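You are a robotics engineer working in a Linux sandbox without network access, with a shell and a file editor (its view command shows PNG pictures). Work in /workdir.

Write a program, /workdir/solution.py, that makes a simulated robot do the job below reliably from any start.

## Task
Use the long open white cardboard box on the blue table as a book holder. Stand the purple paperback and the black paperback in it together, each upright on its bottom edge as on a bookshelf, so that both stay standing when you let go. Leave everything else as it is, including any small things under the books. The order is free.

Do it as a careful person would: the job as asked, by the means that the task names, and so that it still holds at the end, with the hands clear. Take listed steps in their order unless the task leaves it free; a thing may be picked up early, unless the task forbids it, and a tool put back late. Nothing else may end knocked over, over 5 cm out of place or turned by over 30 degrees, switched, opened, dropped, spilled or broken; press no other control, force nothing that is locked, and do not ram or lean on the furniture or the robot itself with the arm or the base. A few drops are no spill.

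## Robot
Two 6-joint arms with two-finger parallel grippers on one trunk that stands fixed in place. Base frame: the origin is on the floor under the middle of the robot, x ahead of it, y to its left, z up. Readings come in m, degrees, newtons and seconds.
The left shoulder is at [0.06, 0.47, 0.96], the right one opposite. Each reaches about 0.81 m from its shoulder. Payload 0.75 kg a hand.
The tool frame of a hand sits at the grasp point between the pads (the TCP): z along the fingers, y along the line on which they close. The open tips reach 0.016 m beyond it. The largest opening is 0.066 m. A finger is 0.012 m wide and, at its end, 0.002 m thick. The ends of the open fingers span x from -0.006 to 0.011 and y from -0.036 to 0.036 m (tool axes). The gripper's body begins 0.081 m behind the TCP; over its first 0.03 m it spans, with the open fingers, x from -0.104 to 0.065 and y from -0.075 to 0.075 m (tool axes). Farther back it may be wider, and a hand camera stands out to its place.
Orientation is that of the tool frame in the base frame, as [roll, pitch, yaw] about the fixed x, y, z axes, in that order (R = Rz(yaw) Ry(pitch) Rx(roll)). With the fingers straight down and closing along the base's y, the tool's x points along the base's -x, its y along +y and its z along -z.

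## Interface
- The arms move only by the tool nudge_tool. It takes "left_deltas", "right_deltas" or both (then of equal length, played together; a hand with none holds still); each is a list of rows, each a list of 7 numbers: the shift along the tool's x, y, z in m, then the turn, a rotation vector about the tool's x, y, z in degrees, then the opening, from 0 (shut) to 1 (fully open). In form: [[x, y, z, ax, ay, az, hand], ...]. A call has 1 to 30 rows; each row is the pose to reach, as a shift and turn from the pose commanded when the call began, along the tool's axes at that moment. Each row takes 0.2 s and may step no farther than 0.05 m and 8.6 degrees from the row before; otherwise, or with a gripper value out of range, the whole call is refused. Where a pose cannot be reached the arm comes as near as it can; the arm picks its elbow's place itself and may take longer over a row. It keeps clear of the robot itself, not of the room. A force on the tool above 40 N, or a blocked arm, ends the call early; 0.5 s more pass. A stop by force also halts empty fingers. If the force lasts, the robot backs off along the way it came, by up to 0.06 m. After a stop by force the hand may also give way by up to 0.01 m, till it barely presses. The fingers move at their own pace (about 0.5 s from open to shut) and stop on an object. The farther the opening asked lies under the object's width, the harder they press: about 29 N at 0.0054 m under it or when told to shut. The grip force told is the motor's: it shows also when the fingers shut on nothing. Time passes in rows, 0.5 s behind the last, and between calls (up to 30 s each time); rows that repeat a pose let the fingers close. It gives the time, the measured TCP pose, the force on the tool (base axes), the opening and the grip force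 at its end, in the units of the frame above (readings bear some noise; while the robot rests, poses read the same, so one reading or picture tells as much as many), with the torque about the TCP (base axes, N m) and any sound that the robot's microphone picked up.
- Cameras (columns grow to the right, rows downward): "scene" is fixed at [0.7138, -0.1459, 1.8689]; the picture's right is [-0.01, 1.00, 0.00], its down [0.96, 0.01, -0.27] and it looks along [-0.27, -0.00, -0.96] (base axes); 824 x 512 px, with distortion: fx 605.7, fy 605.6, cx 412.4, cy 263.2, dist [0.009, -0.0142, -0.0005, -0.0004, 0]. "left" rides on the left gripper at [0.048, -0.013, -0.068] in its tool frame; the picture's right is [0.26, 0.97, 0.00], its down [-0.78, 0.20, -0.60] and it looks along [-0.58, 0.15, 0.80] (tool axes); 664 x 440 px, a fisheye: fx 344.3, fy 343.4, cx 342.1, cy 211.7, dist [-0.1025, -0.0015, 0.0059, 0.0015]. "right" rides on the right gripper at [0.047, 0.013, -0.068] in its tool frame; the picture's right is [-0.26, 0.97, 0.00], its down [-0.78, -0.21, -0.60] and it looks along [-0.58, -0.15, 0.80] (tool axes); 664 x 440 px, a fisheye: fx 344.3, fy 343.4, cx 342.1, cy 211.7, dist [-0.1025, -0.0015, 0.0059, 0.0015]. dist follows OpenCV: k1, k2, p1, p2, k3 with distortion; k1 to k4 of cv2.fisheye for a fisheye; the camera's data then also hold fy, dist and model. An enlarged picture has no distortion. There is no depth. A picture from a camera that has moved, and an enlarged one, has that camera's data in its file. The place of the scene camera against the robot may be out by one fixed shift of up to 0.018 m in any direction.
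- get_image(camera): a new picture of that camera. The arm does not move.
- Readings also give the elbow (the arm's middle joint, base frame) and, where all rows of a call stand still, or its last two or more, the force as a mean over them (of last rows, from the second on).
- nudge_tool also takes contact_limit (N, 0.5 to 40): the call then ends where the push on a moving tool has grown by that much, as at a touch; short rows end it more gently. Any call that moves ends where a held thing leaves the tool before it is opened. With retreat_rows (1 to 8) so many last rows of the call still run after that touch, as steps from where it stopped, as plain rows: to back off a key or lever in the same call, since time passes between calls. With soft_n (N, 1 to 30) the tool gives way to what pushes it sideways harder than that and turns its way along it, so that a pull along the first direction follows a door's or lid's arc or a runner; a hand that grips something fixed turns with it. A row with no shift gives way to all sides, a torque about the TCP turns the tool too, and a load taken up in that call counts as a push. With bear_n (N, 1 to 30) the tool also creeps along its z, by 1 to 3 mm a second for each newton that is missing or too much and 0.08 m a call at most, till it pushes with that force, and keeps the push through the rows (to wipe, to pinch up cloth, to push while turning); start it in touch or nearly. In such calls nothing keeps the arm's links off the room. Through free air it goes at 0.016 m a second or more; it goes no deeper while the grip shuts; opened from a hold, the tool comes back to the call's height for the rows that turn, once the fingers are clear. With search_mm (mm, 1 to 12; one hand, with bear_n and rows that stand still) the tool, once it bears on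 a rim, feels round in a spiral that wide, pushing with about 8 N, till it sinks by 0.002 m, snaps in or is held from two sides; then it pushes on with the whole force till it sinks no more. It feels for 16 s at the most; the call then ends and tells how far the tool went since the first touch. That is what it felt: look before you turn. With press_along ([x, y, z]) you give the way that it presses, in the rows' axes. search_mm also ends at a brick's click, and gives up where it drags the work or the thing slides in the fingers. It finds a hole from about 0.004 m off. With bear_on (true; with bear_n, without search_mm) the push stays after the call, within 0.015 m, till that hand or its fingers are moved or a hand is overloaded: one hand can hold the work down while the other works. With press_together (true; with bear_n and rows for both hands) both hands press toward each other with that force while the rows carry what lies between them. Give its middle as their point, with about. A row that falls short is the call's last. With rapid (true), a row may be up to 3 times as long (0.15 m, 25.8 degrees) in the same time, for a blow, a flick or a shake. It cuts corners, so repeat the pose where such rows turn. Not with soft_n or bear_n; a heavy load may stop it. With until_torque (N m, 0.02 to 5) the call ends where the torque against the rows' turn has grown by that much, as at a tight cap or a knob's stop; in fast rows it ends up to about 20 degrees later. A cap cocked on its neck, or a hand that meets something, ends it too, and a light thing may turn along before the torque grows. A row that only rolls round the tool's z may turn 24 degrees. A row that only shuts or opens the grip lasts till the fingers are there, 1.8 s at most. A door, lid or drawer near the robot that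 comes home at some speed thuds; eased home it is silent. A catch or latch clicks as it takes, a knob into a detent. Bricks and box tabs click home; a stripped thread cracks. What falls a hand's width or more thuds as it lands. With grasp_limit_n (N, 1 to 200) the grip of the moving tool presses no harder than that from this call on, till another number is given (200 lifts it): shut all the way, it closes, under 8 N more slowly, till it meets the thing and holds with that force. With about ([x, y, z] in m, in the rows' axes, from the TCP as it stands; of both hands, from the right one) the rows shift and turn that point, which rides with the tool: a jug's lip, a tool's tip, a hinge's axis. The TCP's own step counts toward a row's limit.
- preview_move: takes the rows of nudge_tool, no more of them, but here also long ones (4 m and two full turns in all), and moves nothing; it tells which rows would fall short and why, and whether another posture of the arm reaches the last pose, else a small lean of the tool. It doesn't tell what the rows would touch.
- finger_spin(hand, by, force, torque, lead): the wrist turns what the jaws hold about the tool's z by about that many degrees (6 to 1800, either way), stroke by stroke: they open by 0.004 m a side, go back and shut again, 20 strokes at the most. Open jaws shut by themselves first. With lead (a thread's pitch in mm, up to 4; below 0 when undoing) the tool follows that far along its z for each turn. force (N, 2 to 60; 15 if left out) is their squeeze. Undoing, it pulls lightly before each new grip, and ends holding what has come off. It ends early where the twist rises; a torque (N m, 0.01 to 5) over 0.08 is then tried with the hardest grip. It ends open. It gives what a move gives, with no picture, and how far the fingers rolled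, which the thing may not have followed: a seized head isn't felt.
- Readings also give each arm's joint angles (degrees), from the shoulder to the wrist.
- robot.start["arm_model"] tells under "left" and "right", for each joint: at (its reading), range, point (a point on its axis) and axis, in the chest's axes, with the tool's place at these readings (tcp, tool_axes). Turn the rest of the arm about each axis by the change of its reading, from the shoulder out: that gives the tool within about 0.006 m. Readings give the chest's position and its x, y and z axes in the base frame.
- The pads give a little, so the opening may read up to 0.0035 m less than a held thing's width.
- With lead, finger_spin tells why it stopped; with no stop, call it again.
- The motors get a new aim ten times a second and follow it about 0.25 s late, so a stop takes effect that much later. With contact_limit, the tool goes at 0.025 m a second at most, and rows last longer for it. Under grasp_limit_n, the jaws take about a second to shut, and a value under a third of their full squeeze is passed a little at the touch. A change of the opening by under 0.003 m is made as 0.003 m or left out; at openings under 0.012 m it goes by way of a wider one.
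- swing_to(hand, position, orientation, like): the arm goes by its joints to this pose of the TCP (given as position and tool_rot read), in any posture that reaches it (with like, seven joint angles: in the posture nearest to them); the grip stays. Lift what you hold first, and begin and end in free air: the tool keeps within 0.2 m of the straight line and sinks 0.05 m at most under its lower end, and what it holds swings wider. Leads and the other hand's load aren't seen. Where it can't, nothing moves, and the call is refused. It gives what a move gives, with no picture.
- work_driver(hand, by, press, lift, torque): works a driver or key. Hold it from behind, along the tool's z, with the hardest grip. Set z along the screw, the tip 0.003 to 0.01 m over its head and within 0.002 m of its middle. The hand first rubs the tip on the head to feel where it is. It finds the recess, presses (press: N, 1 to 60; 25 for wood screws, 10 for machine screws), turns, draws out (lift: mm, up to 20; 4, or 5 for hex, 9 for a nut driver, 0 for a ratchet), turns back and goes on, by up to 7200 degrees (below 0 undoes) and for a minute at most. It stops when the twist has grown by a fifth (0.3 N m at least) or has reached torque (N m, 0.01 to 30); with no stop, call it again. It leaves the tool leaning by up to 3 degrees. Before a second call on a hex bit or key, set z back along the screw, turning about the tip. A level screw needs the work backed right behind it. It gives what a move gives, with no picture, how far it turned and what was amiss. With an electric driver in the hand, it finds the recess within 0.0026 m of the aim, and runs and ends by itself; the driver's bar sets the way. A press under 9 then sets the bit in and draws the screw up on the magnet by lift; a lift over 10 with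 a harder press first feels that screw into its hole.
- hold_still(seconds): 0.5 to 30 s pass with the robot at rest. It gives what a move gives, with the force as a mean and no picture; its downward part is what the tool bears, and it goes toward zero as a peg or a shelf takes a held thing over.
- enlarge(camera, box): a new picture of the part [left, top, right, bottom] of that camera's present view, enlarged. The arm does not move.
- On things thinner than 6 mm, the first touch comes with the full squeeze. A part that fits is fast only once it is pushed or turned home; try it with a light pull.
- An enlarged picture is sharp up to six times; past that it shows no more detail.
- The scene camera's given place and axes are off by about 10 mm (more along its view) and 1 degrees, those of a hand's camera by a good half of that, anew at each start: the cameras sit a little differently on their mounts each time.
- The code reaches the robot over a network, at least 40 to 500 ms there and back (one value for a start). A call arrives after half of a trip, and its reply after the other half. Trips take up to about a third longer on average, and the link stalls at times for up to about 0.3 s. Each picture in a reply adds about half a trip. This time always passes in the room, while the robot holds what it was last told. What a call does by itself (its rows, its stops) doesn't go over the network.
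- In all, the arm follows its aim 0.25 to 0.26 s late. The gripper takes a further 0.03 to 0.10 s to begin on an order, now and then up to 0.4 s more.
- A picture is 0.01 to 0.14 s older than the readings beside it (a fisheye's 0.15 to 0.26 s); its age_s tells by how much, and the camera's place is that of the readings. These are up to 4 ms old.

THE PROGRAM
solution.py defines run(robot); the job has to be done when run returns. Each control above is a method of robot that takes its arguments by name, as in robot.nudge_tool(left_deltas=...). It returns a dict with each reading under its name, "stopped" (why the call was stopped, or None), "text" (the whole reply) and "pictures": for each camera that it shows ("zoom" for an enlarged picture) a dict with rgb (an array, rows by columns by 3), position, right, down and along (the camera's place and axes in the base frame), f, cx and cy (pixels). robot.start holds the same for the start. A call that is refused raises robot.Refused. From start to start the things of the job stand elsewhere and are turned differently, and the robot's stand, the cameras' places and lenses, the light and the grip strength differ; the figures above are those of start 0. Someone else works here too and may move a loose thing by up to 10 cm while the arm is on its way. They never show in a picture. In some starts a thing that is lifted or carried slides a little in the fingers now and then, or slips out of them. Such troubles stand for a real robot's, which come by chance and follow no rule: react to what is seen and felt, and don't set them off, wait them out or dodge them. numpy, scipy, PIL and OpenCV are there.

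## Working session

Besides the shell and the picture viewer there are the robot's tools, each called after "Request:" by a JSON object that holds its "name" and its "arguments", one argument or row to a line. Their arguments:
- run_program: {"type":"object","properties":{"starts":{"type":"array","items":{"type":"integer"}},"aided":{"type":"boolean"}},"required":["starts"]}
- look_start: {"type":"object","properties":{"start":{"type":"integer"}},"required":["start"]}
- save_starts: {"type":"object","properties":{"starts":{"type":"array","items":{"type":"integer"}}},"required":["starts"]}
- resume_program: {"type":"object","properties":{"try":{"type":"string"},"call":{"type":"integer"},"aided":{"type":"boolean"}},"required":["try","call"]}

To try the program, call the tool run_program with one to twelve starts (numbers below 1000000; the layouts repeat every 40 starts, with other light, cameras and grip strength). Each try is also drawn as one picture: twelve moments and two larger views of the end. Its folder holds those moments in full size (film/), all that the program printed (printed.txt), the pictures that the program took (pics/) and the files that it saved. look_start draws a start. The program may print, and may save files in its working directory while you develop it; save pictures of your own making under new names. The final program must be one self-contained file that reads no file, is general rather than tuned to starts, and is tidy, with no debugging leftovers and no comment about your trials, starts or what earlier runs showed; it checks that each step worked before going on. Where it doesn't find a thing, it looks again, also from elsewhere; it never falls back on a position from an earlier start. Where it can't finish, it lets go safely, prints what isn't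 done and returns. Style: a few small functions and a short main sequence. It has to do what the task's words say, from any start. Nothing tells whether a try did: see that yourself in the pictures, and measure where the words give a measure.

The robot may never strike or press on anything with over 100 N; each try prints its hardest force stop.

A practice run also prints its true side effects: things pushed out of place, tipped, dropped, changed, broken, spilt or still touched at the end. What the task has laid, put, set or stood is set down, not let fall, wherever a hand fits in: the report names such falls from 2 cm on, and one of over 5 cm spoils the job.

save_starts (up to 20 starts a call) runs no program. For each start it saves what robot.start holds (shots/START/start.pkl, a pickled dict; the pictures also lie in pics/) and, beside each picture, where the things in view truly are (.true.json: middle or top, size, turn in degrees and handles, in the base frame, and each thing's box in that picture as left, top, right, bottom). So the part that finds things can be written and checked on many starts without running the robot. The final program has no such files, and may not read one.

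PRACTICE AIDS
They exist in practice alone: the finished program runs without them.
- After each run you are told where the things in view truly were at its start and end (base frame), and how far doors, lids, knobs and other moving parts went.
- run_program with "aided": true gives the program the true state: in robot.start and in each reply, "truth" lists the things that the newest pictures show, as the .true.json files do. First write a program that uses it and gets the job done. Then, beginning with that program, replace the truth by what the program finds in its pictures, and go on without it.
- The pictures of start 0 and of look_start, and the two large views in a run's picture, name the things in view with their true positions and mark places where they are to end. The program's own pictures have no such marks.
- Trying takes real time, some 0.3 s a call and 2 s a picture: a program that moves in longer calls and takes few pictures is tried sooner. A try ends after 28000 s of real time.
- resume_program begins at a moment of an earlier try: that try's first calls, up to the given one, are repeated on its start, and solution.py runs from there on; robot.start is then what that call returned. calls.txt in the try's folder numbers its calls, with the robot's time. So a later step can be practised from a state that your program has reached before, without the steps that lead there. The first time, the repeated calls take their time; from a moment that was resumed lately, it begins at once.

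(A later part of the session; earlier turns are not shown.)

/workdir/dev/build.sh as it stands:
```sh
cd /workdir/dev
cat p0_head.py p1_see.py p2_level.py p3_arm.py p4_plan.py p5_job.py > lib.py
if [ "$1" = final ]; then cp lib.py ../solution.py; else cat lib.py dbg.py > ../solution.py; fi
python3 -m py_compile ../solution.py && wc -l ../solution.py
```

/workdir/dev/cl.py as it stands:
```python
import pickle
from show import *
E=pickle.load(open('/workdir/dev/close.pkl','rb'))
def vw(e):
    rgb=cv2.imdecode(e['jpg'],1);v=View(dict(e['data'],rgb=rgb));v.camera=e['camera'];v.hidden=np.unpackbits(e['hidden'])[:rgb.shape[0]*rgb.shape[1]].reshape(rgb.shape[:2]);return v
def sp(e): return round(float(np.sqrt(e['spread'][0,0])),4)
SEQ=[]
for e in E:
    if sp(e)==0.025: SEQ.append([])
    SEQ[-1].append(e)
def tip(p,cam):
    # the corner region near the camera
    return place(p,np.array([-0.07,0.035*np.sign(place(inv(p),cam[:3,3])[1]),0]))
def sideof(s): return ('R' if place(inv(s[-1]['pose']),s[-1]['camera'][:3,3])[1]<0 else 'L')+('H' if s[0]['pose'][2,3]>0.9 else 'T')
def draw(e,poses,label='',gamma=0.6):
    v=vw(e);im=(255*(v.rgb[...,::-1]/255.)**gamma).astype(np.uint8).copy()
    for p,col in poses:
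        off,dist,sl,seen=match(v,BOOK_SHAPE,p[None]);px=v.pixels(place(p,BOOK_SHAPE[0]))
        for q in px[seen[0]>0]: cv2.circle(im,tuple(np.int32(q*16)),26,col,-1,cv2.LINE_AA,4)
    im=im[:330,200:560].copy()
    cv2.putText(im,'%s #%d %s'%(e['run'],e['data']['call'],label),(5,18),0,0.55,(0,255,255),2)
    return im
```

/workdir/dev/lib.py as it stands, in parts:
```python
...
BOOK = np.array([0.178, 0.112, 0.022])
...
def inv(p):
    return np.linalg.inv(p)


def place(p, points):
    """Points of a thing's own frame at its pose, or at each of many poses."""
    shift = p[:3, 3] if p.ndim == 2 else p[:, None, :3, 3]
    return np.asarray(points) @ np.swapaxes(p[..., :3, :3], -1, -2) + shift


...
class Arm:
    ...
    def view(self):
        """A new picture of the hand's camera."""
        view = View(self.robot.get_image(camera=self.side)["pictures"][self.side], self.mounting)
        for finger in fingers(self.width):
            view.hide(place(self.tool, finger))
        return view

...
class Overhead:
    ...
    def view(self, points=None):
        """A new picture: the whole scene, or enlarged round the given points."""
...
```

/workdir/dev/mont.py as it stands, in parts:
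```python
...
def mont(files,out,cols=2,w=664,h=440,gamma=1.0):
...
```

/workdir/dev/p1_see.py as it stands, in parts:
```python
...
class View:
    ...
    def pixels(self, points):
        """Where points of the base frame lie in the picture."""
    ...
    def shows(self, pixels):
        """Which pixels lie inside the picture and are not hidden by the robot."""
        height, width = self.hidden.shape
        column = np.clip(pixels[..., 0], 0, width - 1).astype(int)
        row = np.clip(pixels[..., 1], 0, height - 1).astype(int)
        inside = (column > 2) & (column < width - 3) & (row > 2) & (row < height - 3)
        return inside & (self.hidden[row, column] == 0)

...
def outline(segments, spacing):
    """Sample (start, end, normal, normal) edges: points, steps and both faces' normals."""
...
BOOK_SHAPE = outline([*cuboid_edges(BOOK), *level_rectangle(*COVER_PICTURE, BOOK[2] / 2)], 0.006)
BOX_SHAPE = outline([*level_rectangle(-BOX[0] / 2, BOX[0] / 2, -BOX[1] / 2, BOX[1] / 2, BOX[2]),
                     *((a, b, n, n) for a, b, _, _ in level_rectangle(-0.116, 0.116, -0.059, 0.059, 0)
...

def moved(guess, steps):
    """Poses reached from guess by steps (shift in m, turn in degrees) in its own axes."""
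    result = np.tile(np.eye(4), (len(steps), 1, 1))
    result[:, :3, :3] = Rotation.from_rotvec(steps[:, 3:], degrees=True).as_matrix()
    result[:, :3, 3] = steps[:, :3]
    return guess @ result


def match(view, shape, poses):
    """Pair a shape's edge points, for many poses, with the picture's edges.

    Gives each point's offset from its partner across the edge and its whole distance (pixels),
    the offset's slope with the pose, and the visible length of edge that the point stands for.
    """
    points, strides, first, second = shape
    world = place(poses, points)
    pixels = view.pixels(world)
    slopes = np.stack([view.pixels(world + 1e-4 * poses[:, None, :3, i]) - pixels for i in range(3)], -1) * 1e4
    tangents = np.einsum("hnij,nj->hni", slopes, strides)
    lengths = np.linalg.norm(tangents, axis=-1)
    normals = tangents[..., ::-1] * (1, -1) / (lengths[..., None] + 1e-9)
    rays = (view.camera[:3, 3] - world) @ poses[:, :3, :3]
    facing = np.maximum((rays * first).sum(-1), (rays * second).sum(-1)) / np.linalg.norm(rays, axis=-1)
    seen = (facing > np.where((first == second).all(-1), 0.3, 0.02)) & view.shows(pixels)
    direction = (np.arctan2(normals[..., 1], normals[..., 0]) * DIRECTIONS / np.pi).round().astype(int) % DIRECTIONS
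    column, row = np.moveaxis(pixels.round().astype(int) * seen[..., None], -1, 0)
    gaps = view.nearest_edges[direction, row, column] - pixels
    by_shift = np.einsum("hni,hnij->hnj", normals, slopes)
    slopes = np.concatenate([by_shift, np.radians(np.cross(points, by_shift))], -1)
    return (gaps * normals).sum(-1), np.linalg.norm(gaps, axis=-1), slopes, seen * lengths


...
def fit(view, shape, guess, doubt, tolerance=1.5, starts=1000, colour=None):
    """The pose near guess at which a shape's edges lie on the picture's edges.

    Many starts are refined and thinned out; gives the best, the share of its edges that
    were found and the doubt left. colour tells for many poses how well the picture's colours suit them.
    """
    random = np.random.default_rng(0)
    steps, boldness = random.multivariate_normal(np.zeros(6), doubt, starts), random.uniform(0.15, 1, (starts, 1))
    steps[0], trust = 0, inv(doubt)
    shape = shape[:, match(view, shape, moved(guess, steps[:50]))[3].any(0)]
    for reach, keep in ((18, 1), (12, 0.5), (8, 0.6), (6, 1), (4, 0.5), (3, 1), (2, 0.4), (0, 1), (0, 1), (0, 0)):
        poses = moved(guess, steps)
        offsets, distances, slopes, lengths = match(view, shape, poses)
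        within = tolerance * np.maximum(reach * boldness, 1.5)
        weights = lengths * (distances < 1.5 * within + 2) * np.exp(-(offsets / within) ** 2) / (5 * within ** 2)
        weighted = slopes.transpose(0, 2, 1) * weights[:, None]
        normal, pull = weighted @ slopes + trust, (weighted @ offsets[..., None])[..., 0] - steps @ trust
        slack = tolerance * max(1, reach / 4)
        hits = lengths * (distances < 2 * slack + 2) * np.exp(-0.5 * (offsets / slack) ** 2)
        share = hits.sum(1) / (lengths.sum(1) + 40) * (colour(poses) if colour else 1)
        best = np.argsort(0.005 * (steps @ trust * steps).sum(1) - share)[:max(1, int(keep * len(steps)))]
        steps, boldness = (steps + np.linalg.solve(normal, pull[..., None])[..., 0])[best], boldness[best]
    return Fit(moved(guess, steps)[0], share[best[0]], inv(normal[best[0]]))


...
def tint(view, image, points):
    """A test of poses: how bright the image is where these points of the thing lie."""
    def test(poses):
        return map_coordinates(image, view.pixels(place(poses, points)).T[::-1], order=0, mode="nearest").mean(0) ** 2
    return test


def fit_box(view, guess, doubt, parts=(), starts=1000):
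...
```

View /workdir/view/a.png

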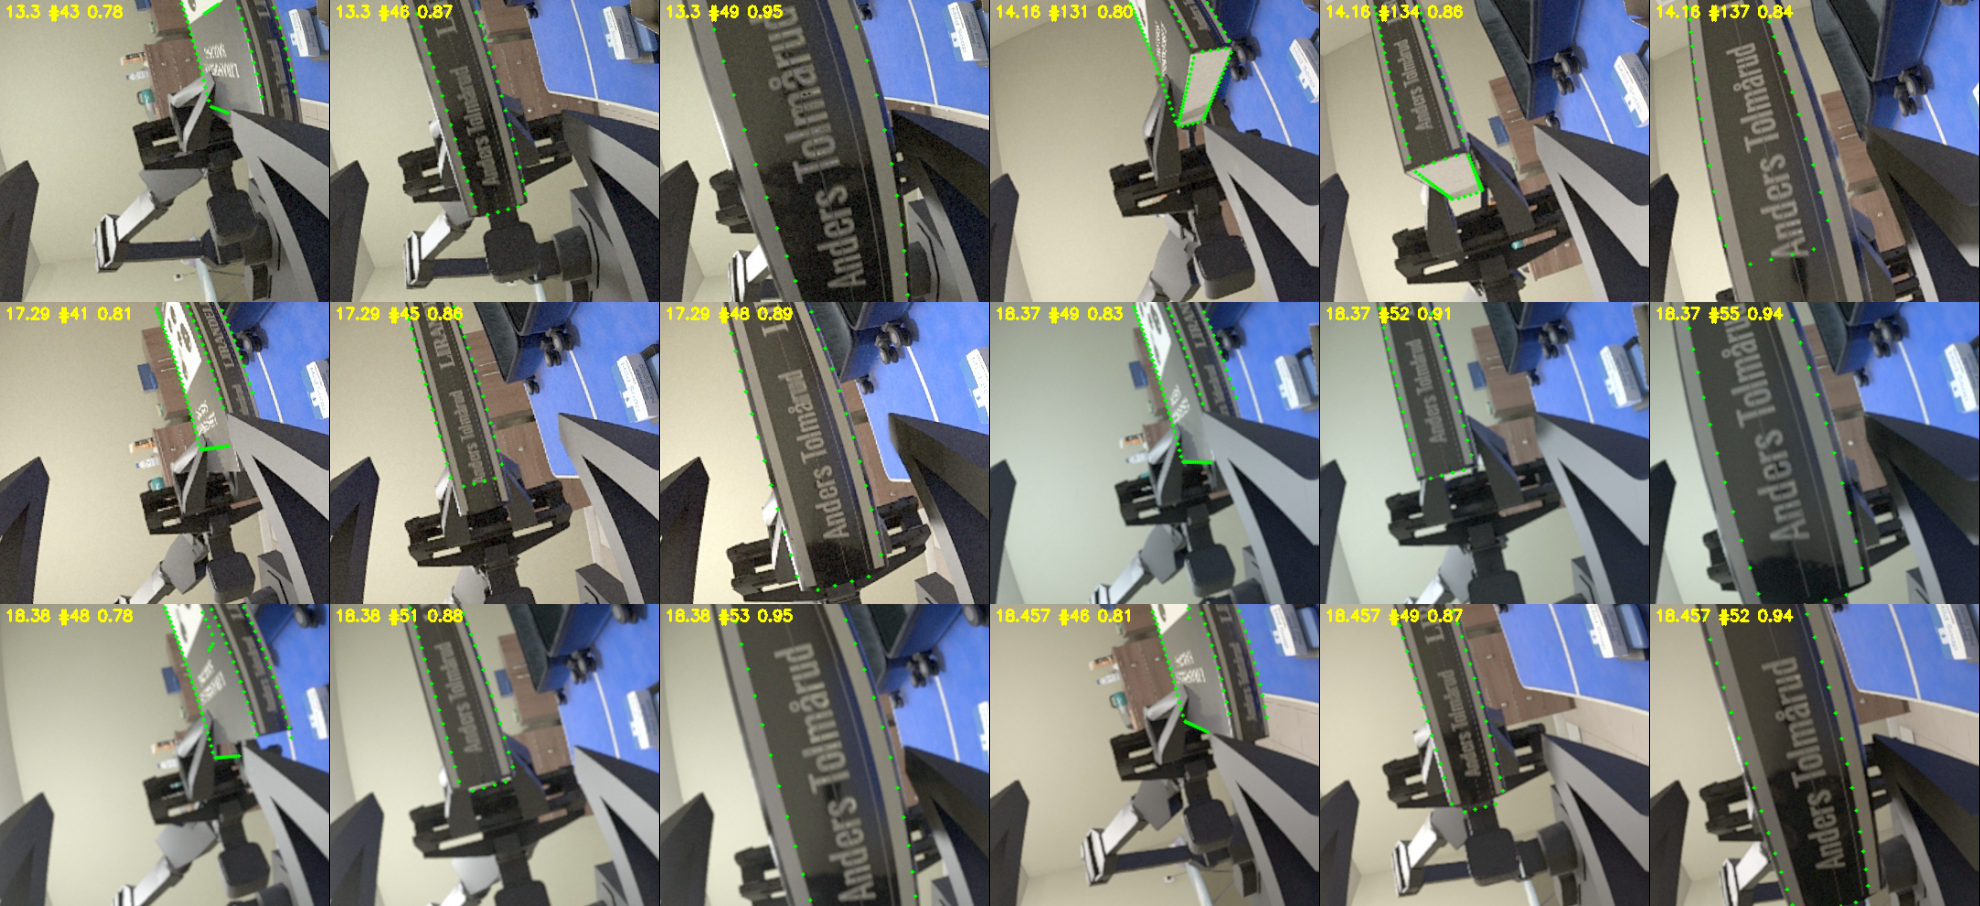

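```bash
cd /workdir/dev; cat > t_cl4.py <<'EOF'
from cl import *
ims=[]
for want in ('RT','RH','LT','LH'):
    k=0
    for s in SEQ:
        if len(s)==4 and sideof(s)==want and s[0]['run'].startswith('18') and k<2:
            ims+=[draw(e,[(e['pose'],(0,255,0))],'%.2f'%e['share'],0.5) for e in s[1:]];k+=1
mont(ims,'/workdir/view/a.png',6,330,302)
EOF
python3 t_cl4.py
```

```text
(no output)
```

View /workdir/view/a.png

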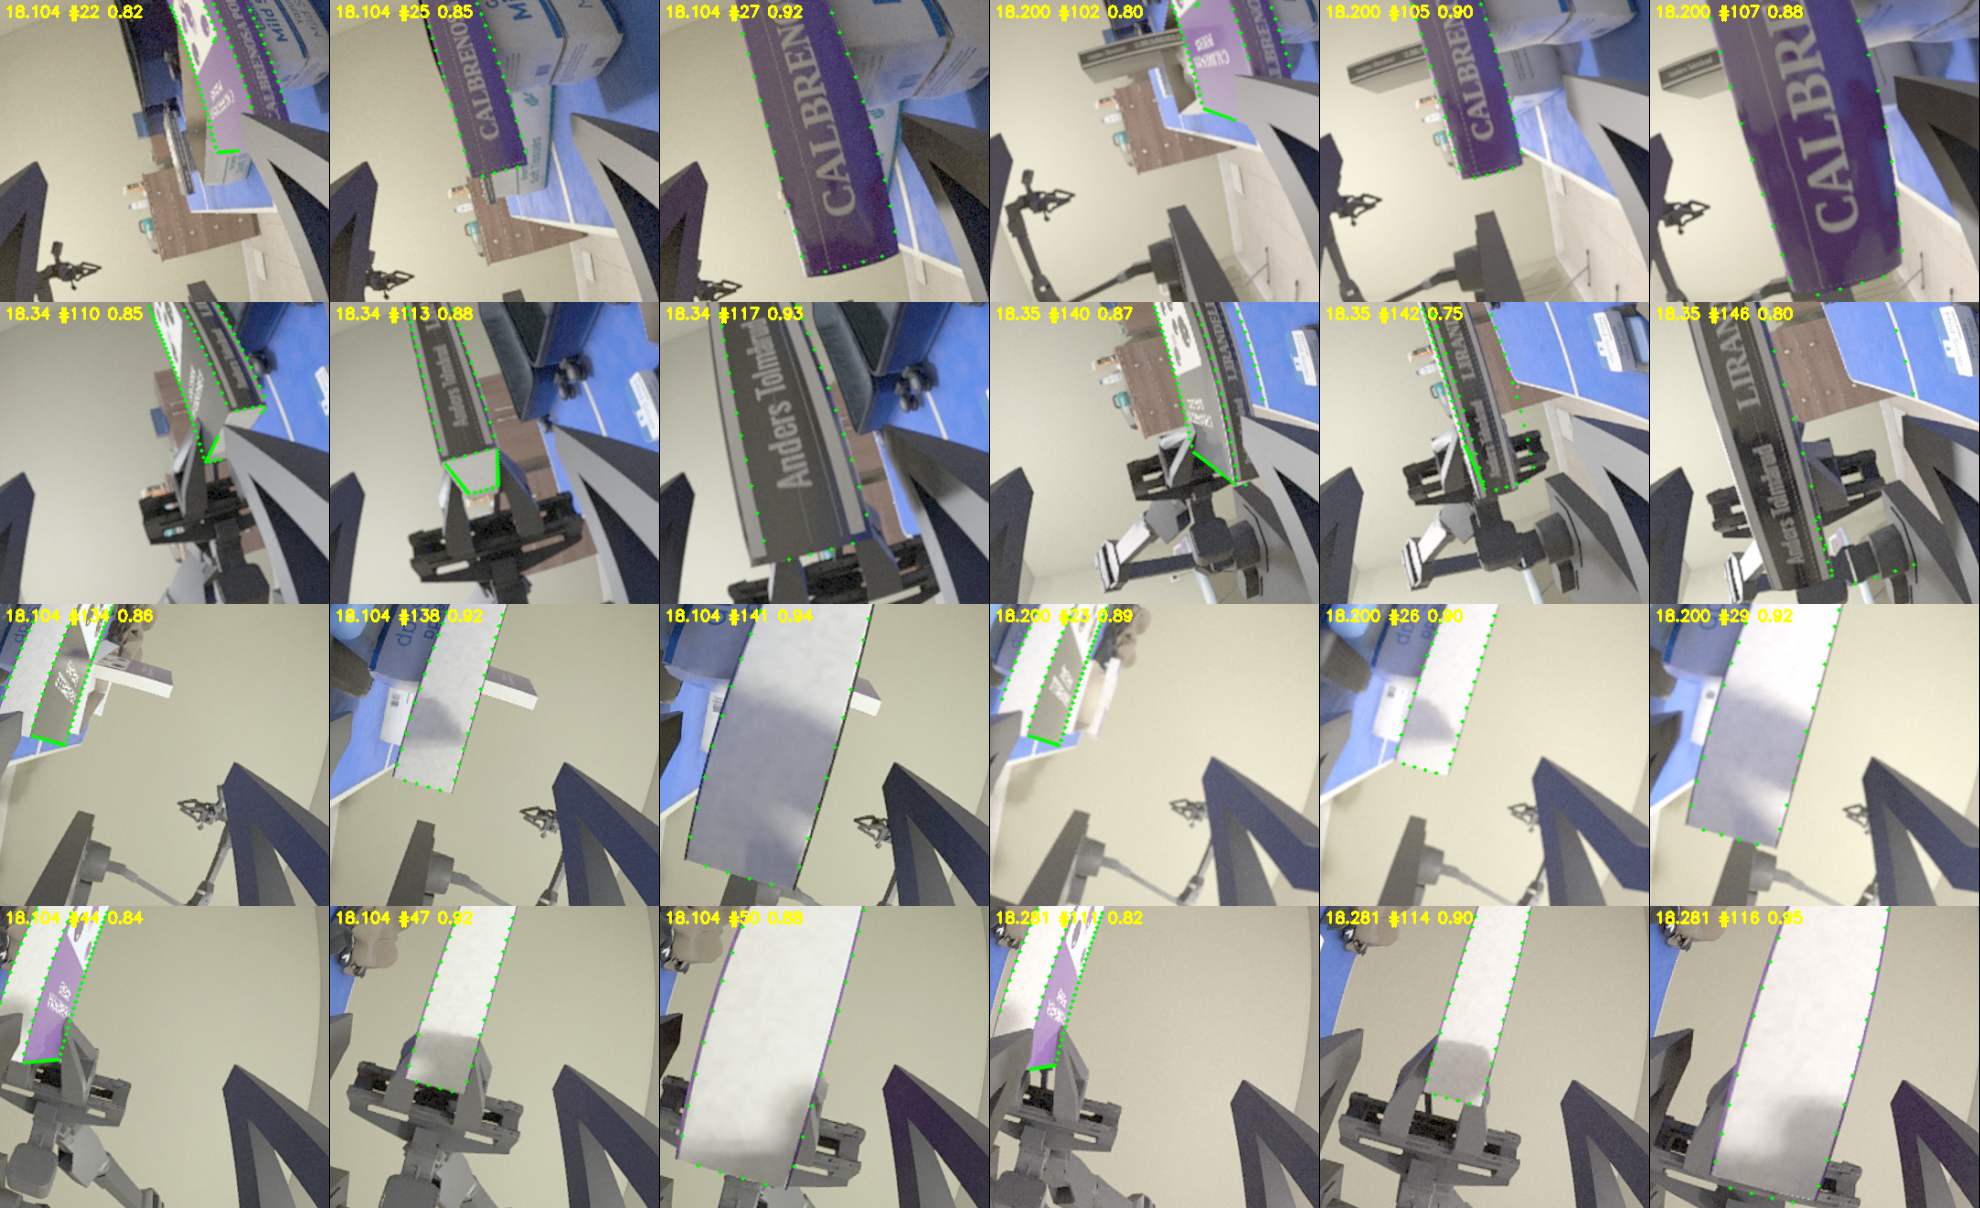

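```bash
cd /workdir/dev; cat > t_cl5.py <<'EOF'
from cl import *
# cross profiles of the black spine in the last looks
ims=[]
for s in SEQ:
    if len(s)==4 and sideof(s)=='RH' and s[0]['run']!='18.35':
        e=s[3];v=vw(e)
        xs=np.linspace(-0.11,-0.03,320);zs=np.linspace(-0.02,0.02,160)
        pts=np.stack(np.broadcast_arrays(xs[:,None],-0.056,zs[None]),-1)
        px=v.pixels(place(e['pose'],pts)).astype(np.float32)
        im=cv2.remap((255*(v.rgb[...,::-1]/255.)**0.5).astype(np.uint8),px,None,cv2.INTER_LINEAR)
        for z in (-0.011,0.011): im[::8,int((z+0.02)*4000)]=(0,255,0)
        im[int(0.021*4000),::6]=(0,255,0)
        cv2.putText(im,e['run'],(5,18),0,0.55,(0,255,255),2);ims.append(im)
mont(ims,'/workdir/view/a.png',8,240,480)
EOF
python3 t_cl5.py
```

```text
(no output)
```

View /workdir/view/a.png

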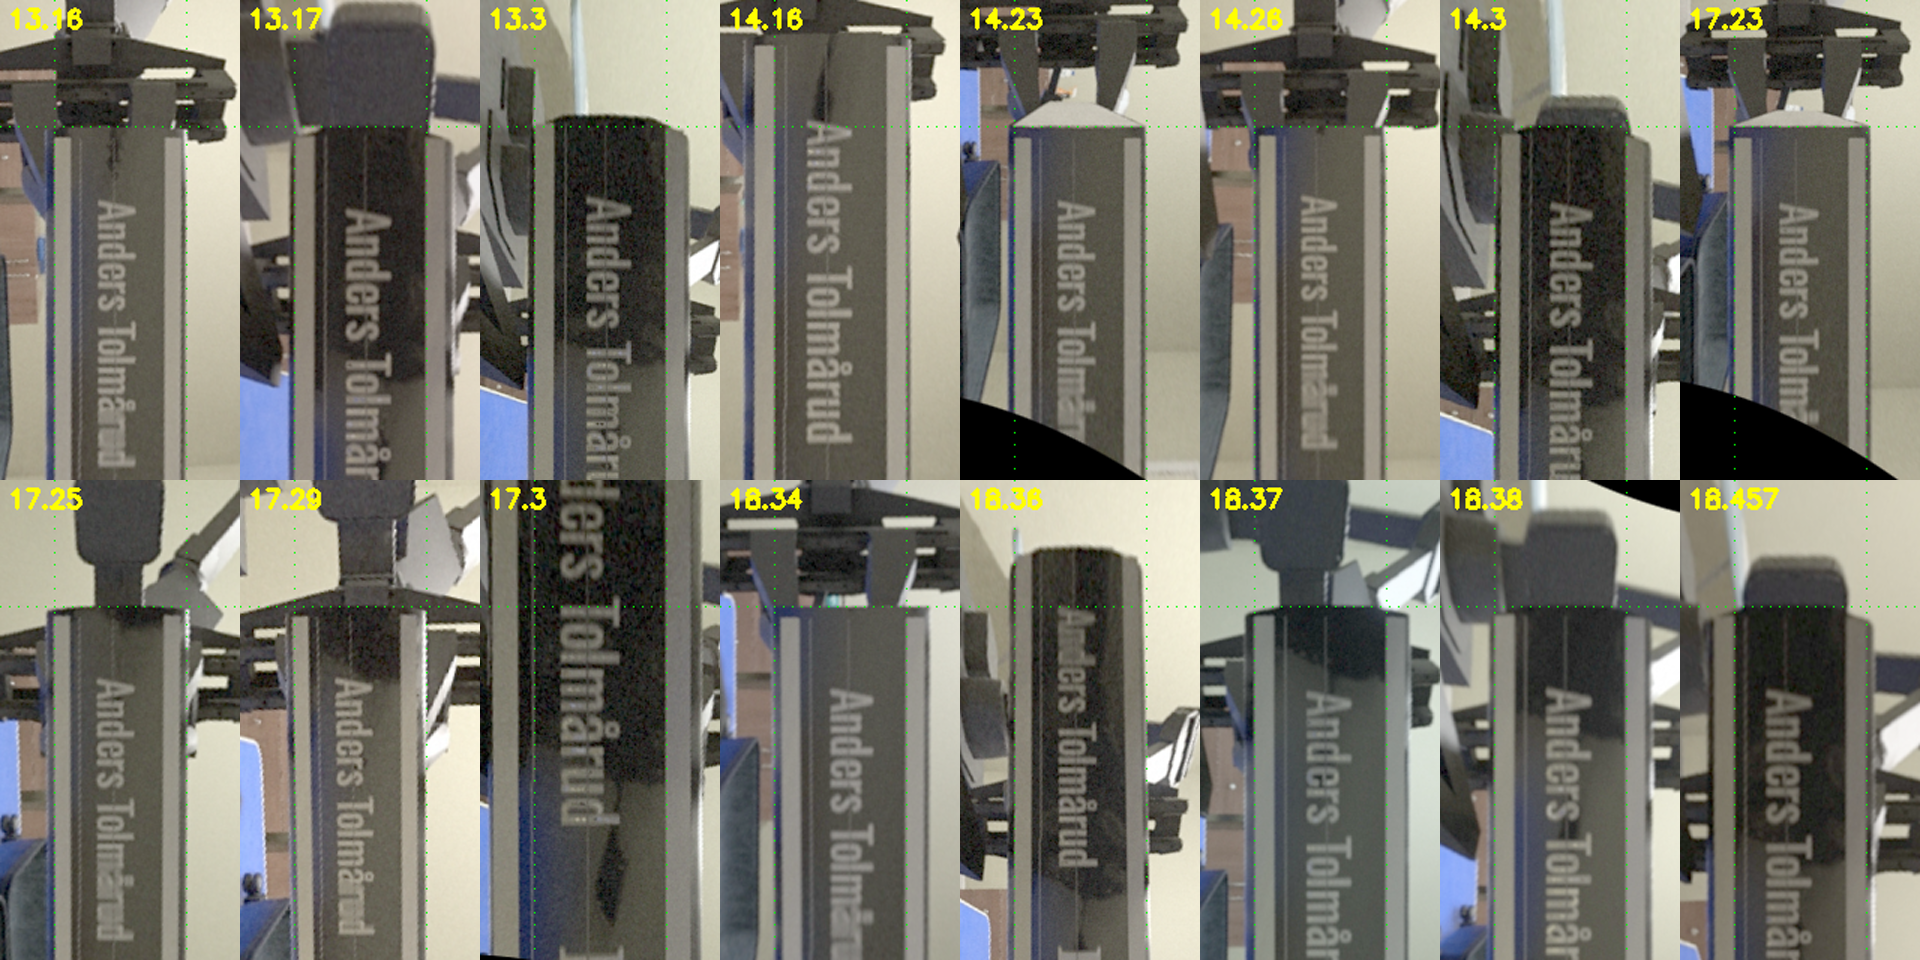

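```bash
cd /workdir/dev; python3 - <<'EOF'
import re
s=open('p1_see.py').read()
s=s.replace('''BOX_SHAPE = outline([*level''','''BANDS_SHAPE = outline([(BOOK * (-0.48, -0.5, z), BOOK * (0.48, -0.5, z), (0, -1, 0), (0, -1, 0)) for z in (-0.35, 0.35)], 0.006)
SPINE = BOOK * [(share, -0.5, z) for share in np.linspace(-0.48, 0.48, 24) for z in (-0.4, 0.4)]
BOX_SHAPE = outline([*level''')
s=s.replace('''    def test(poses):
        return map_coordinates(image, view.pixels(place(poses, points)).T[::-1], order=0, mode="nearest").mean(0) ** 2
''','''    def test(poses):
        pixels = view.pixels(place(poses, points))
        values = map_coordinates(image, np.moveaxis(pixels, -1, 0)[::-1], order=0, mode="nearest")
        return np.average(values, 1, view.shows(pixels) + 1e-6) ** 2
''')
open('p1_see.py','w').write(s)
EOF
sh build.sh; cat > t_cl6.py <<'EOF'
from cl import *
import lib,sys,time
def close(v,name,guess,doubt,shift,colour=True,bands=True):
    shape=np.hstack([BOOK_SHAPE,BANDS_SHAPE]) if name=='black' and bands else BOOK_SHAPE
    dark=np.clip((135-cv2.blur(v.rgb,(3,3)).max(2).astype(float))/40,0,1)
    return fit(v,shape,guess,doubt,2.5,500+int(1.5e5*shift),tint(v,dark,SPINE) if colour and shift<0.02 else None)
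ims=[]
for s in SEQ:
    if len(s)==4 and sideof(s)=='RH':
        g=s[0]['guess'];P=[];sh=[]
        for e in s:
            v=vw(e);f=close(v,'black',g,e['spread'],sp(e));g=f.pose;P.append(g);sh.append(f.share)
        cam=s[3]['camera']
        st=[(place(inv(a),tip(b,cam))-place(inv(a),tip(a,cam)))*1000 for a,b in zip(P,P[1:])]
        print(s[0]['run'],*[x.round().astype(int) for x in st],np.round(sh,2),flush=True)
        e=s[3];xs=np.linspace(-0.11,-0.03,320);zs=np.linspace(-0.02,0.02,160)
        pts=np.stack(np.broadcast_arrays(xs[:,None],-0.056,zs[None]),-1)
        px=v.pixels(place(g,pts)).astype(np.float32)
        im=cv2.remap((255*(v.rgb[...,::-1]/255.)**0.5).astype(np.uint8),px,None,cv2.INTER_LINEAR)
        for z in (-0.011,0.011): im[::8,int((z+0.02)*4000)]=(0,255,0)
        im[int(0.021*4000),::6]=(0,255,0)
        cv2.putText(im,e['run'],(5,18),0,0.55,(0,255,255),2);ims.append(im)
mont(ims,'/workdir/view/a.png',9,180,360)
EOF
time python3 t_cl6.py
```

```text
1152 ../solution.py
13.16 [ 32 -23  -7] [10 10 12] [-13   6   1] [0.83 0.81 0.76 0.55]
13.17 [ 10   7 -11] [ 0 -6  9] [ 0 -8 -4] [0.84 0.8  0.74 0.82]
13.3 [ 15  -4 -21] [-6 -7  6] [-3 -9 -3] [0.84 0.84 0.89 0.89]
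14.16 [ 39 -13  -6] [ 1 -4 10] [1 8 2] [0.79 0.81 0.74 0.54]
14.23 [5 0 0] [4 5 3] [-3 -2  2] [0.85 0.83 0.85 0.9 ]
14.26 [-8  3 -4] [4 6 2] [-2 -2  1] [0.83 0.86 0.72 0.7 ]
14.3 [ 15  -5 -20] [-8 -4  5] [  0 -11  -1] [0.84 0.84 0.89 0.91]
17.23 [13 12 -8] [-1  2  9] [-4 -8  1] [0.86 0.84 0.86 0.93]
17.25 [-3  6 -2] [-1 10  6] [ 1 -1  4] [0.86 0.86 0.76 0.86]
17.29 [ 0 10  0] [0 9 5] [-1  2 -2] [0.87 0.76 0.68 0.54]
17.3 [ 15  -5 -22] [ 5 -6  7] [-2 -9 -2] [0.84 0.84 0.88 0.78]
18.34 [ 8 -7  0] [2 5 2] [-2  0  1] [0.85 0.87 0.87 0.89]
18.35 [-18  15  -3] [-4  4  3] [-9 14 10] [0.86 0.88 0.87 0.85]
18.35 [-17  15  -3] [-3  2  2] [-5 12 11] [0.86 0.88 0.88 0.87]
18.36 [17  8 -8] [ 0 -6  5] [-10  -9   0] [0.82 0.8  0.85 0.84]
18.37 [-8 19 -7] [ 2 -5 10] [ -1 -10   0] [0.84 0.88 0.91 0.87]
18.38 [ 17   2 -15] [ 0 -1  9] [1 7 2] [0.86 0.81 0.9  0.78]
18.457 [10 -8 -3] [-2  5  0] [ 1 -9 -4] [0.83 0.84 0.89 0.89]
real	1m15.553s
user	1m8.561s
sys	0m6.870s
```

View /workdir/view/a.png

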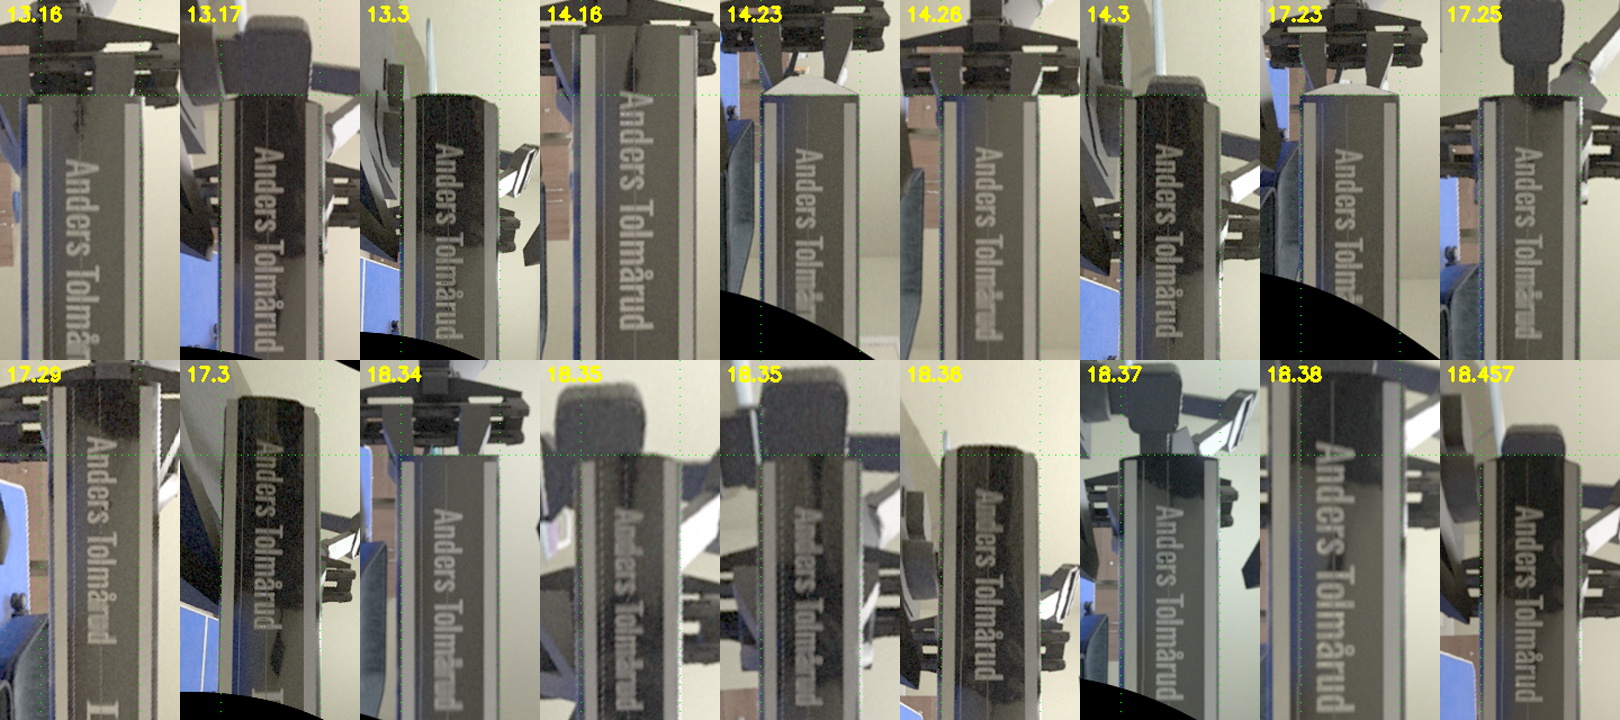

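```bash
cd /workdir/dev; python3 - <<'EOF'
s=open('p1_see.py').read()
s=s.replace("for z in (-0.4, 0.4)]","for z in (-0.26, 0.26)]")
s=s.replace("np.where((first == second).all(-1), 0.3, 0.02)","np.where((first == second).all(-1), GLANCE[0], 0.02)")
s=s.replace("np.argsort(0.005 * (steps","np.argsort(GLANCE[1] * (steps")
s=s.replace("def moved(guess","GLANCE=[0.3,0.005]\ndef moved(guess")
open('p1_see.py','w').write(s)
EOF
sh build.sh; cat > t_cl6.py <<'EOF'
from cl import *
import lib,sys,time
lib.GLANCE[:]=float(sys.argv[1]),float(sys.argv[2])
def close(v,name,guess,doubt,shift,colour=True,bands=True):
    shape=np.hstack([BOOK_SHAPE,BANDS_SHAPE]) if name=='black' and bands else BOOK_SHAPE
    dark=np.clip((135-cv2.blur(v.rgb,(3,3)).max(2).astype(float))/40,0,1)
    return fit(v,shape,guess,doubt,2.5,500+int(1.5e5*shift),tint(v,dark,SPINE) if colour and shift<0.02 else None)
ims=[];ims1=[]
for s in SEQ:
    if len(s)==4 and sideof(s)=='RH':
        g=s[0]['guess'];P=[];sh=[]
        for e in s:
            v=vw(e);f=close(v,'black',g,e['spread'],sp(e));g=f.pose;P.append(g);sh.append(f.share)
        cam=s[3]['camera']
        st=[(place(inv(a),tip(b,cam))-place(inv(a),tip(a,cam)))*1000 for a,b in zip(P,P[1:])]
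        print(s[0]['run'],*[x.round().astype(int) for x in st],np.round(sh,2),flush=True)
        e=s[3];xs=np.linspace(-0.11,-0.03,320);zs=np.linspace(-0.02,0.02,160)
        pts=np.stack(np.broadcast_arrays(xs[:,None],-0.056,zs[None]),-1)
        px=v.pixels(place(g,pts)).astype(np.float32)
        im=cv2.remap((255*(v.rgb[...,::-1]/255.)**0.5).astype(np.uint8),px,None,cv2.INTER_LINEAR)
        for z in (-0.011,0.011): im[::8,int((z+0.02)*4000)]=(0,255,0)
        im[int(0.021*4000),::6]=(0,255,0)
        cv2.putText(im,e['run'],(5,18),0,0.55,(0,255,255),2);ims.append(im)
        ims1.append(draw(s[1],[(P[1],(0,255,0))],'%.2f'%sh[1])[:230,100:330])
mont(ims,'/workdir/view/%s.png'%sys.argv[3],9,140,280)
mont(ims1,'/workdir/view/%s1.png'%sys.argv[3],6,330,330)
EOF
(OMP_NUM_THREADS=1 python3 t_cl6.py 0.15 0.005 b > o1.txt &  OMP_NUM_THREADS=1 python3 t_cl6.py 0.15 0.012 c > o2.txt; wait); paste o1.txt o2.txt | sed 's/  */ /g; s/\[ /[/g'; python3 -c "
import cv2,numpy as np
cv2.imwrite('/workdir/view/a.png',np.vstack([cv2.imread('/workdir/view/b.png'),cv2.imread('/workdir/view/c.png')]))"
```

```text
1153 ../solution.py
13.16 [31 -23 -7] [7 1 9] [-9 5 2] [0.83 0.83 0.89 0.87]	13.16 [31 -23 -7] [7 1 9] [-8 3 1] [0.83 0.83 0.89 0.85]
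13.17 [18 6 -11] [-8 -5 9] [0 -8 -4] [0.84 0.83 0.89 0.82]	13.17 [18 7 -11] [-8 -5 9] [0 -8 -4] [0.84 0.83 0.89 0.82]
13.3 [11 -18 -13] [-1 4 -2] [-4 -7 -3] [0.84 0.84 0.88 0.9 ]	13.3 [11 -18 -13] [-1 4 -3] [-4 -7 -3] [0.84 0.85 0.88 0.9 ]
14.16 [33 -24 0] [6 5 7] [-11 0 0] [0.79 0.82 0.92 0.89]	14.16 [32 -27 -1] [6 5 7] [1 0 0] [0.78 0.82 0.92 0.82]
14.23 [5 0 0] [3 5 3] [-2 -1 2] [0.85 0.85 0.86 0.9 ]	14.23 [4 0 0] [3 5 3] [-2 -1 2] [0.85 0.85 0.86 0.9 ]
14.26 [-9 4 -4] [4 5 1] [-2 -2 1] [0.83 0.88 0.88 0.89]	14.26 [-9 4 -4] [4 5 1] [-2 -2 1] [0.83 0.88 0.88 0.89]
14.3 [15 -5 -20] [-8 -4 5] [0 -11 -1] [0.84 0.84 0.89 0.9 ]	14.3 [15 -5 -20] [-8 -4 5] [0 -11 -1] [0.84 0.84 0.89 0.9 ]
17.23 [7 0 -2] [2 6 2] [-2 -1 1] [0.86 0.85 0.87 0.93]	17.23 [7 0 -2] [2 6 2] [-2 -1 1] [0.86 0.85 0.87 0.93]
17.25 [-3 6 -1] [-1 13 5] [1 -4 4] [0.86 0.88 0.87 0.9 ]	17.25 [-3 6 -1] [-1 12 5] [1 -3 4] [0.86 0.88 0.86 0.9 ]
17.29 [-17 9 0] [0 10 4] [0 0 2] [0.87 0.88 0.89 0.87]	17.29 [-17 9 0] [0 10 4] [0 0 2] [0.87 0.88 0.89 0.87]
17.3 [15 -5 -22] [5 -6 7] [-2 -9 -2] [0.84 0.84 0.88 0.78]	17.3 [15 -5 -22] [5 -6 7] [-2 -9 -2] [0.84 0.84 0.88 0.78]
18.34 [8 -7 0] [2 4 2] [-2 -2 1] [0.85 0.88 0.87 0.92]	18.34 [8 -7 0] [2 4 2] [-2 -2 1] [0.85 0.88 0.87 0.92]
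18.35 [-19 17 -4] [-3 2 4] [-9 14 10] [0.86 0.88 0.9 0.88]	18.35 [-19 16 -3] [-3 3 3] [-1 4 8] [0.86 0.88 0.9 0.73]
18.35 [-18 17 -4] [-2 1 3] [-5 12 11] [0.86 0.89 0.88 0.87]	18.35 [-18 17 -4] [-2 1 3] [-5 12 11] [0.86 0.89 0.88 0.87]
18.36 [24 4 -9] [0 -2 6] [-8 -9 0] [0.82 0.82 0.84 0.84]	18.36 [24 4 -9] [0 -2 6] [0 -8 0] [0.82 0.82 0.84 0.8 ]
18.37 [-6 1 0] [1 11 3] [-2 -7 0] [0.84 0.87 0.89 0.88]	18.37 [-6 1 0] [1 6 2] [-3 -2 1] [0.84 0.87 0.86 0.88]
18.38 [17 -14 -7] [0 9 0] [-4 -6 0] [0.86 0.83 0.87 0.88]	18.38 [17 -14 -7] [0 5 0] [-5 -1 0] [0.86 0.83 0.86 0.87]
18.457 [12 -10 -2] [-1 6 0] [-1 -8 -4] [0.83 0.84 0.88 0.88]	18.457 [12 -9 -2] [-1 2 -1] [-1 -4 -4] [0.83 0.84 0.87 0.89]
```

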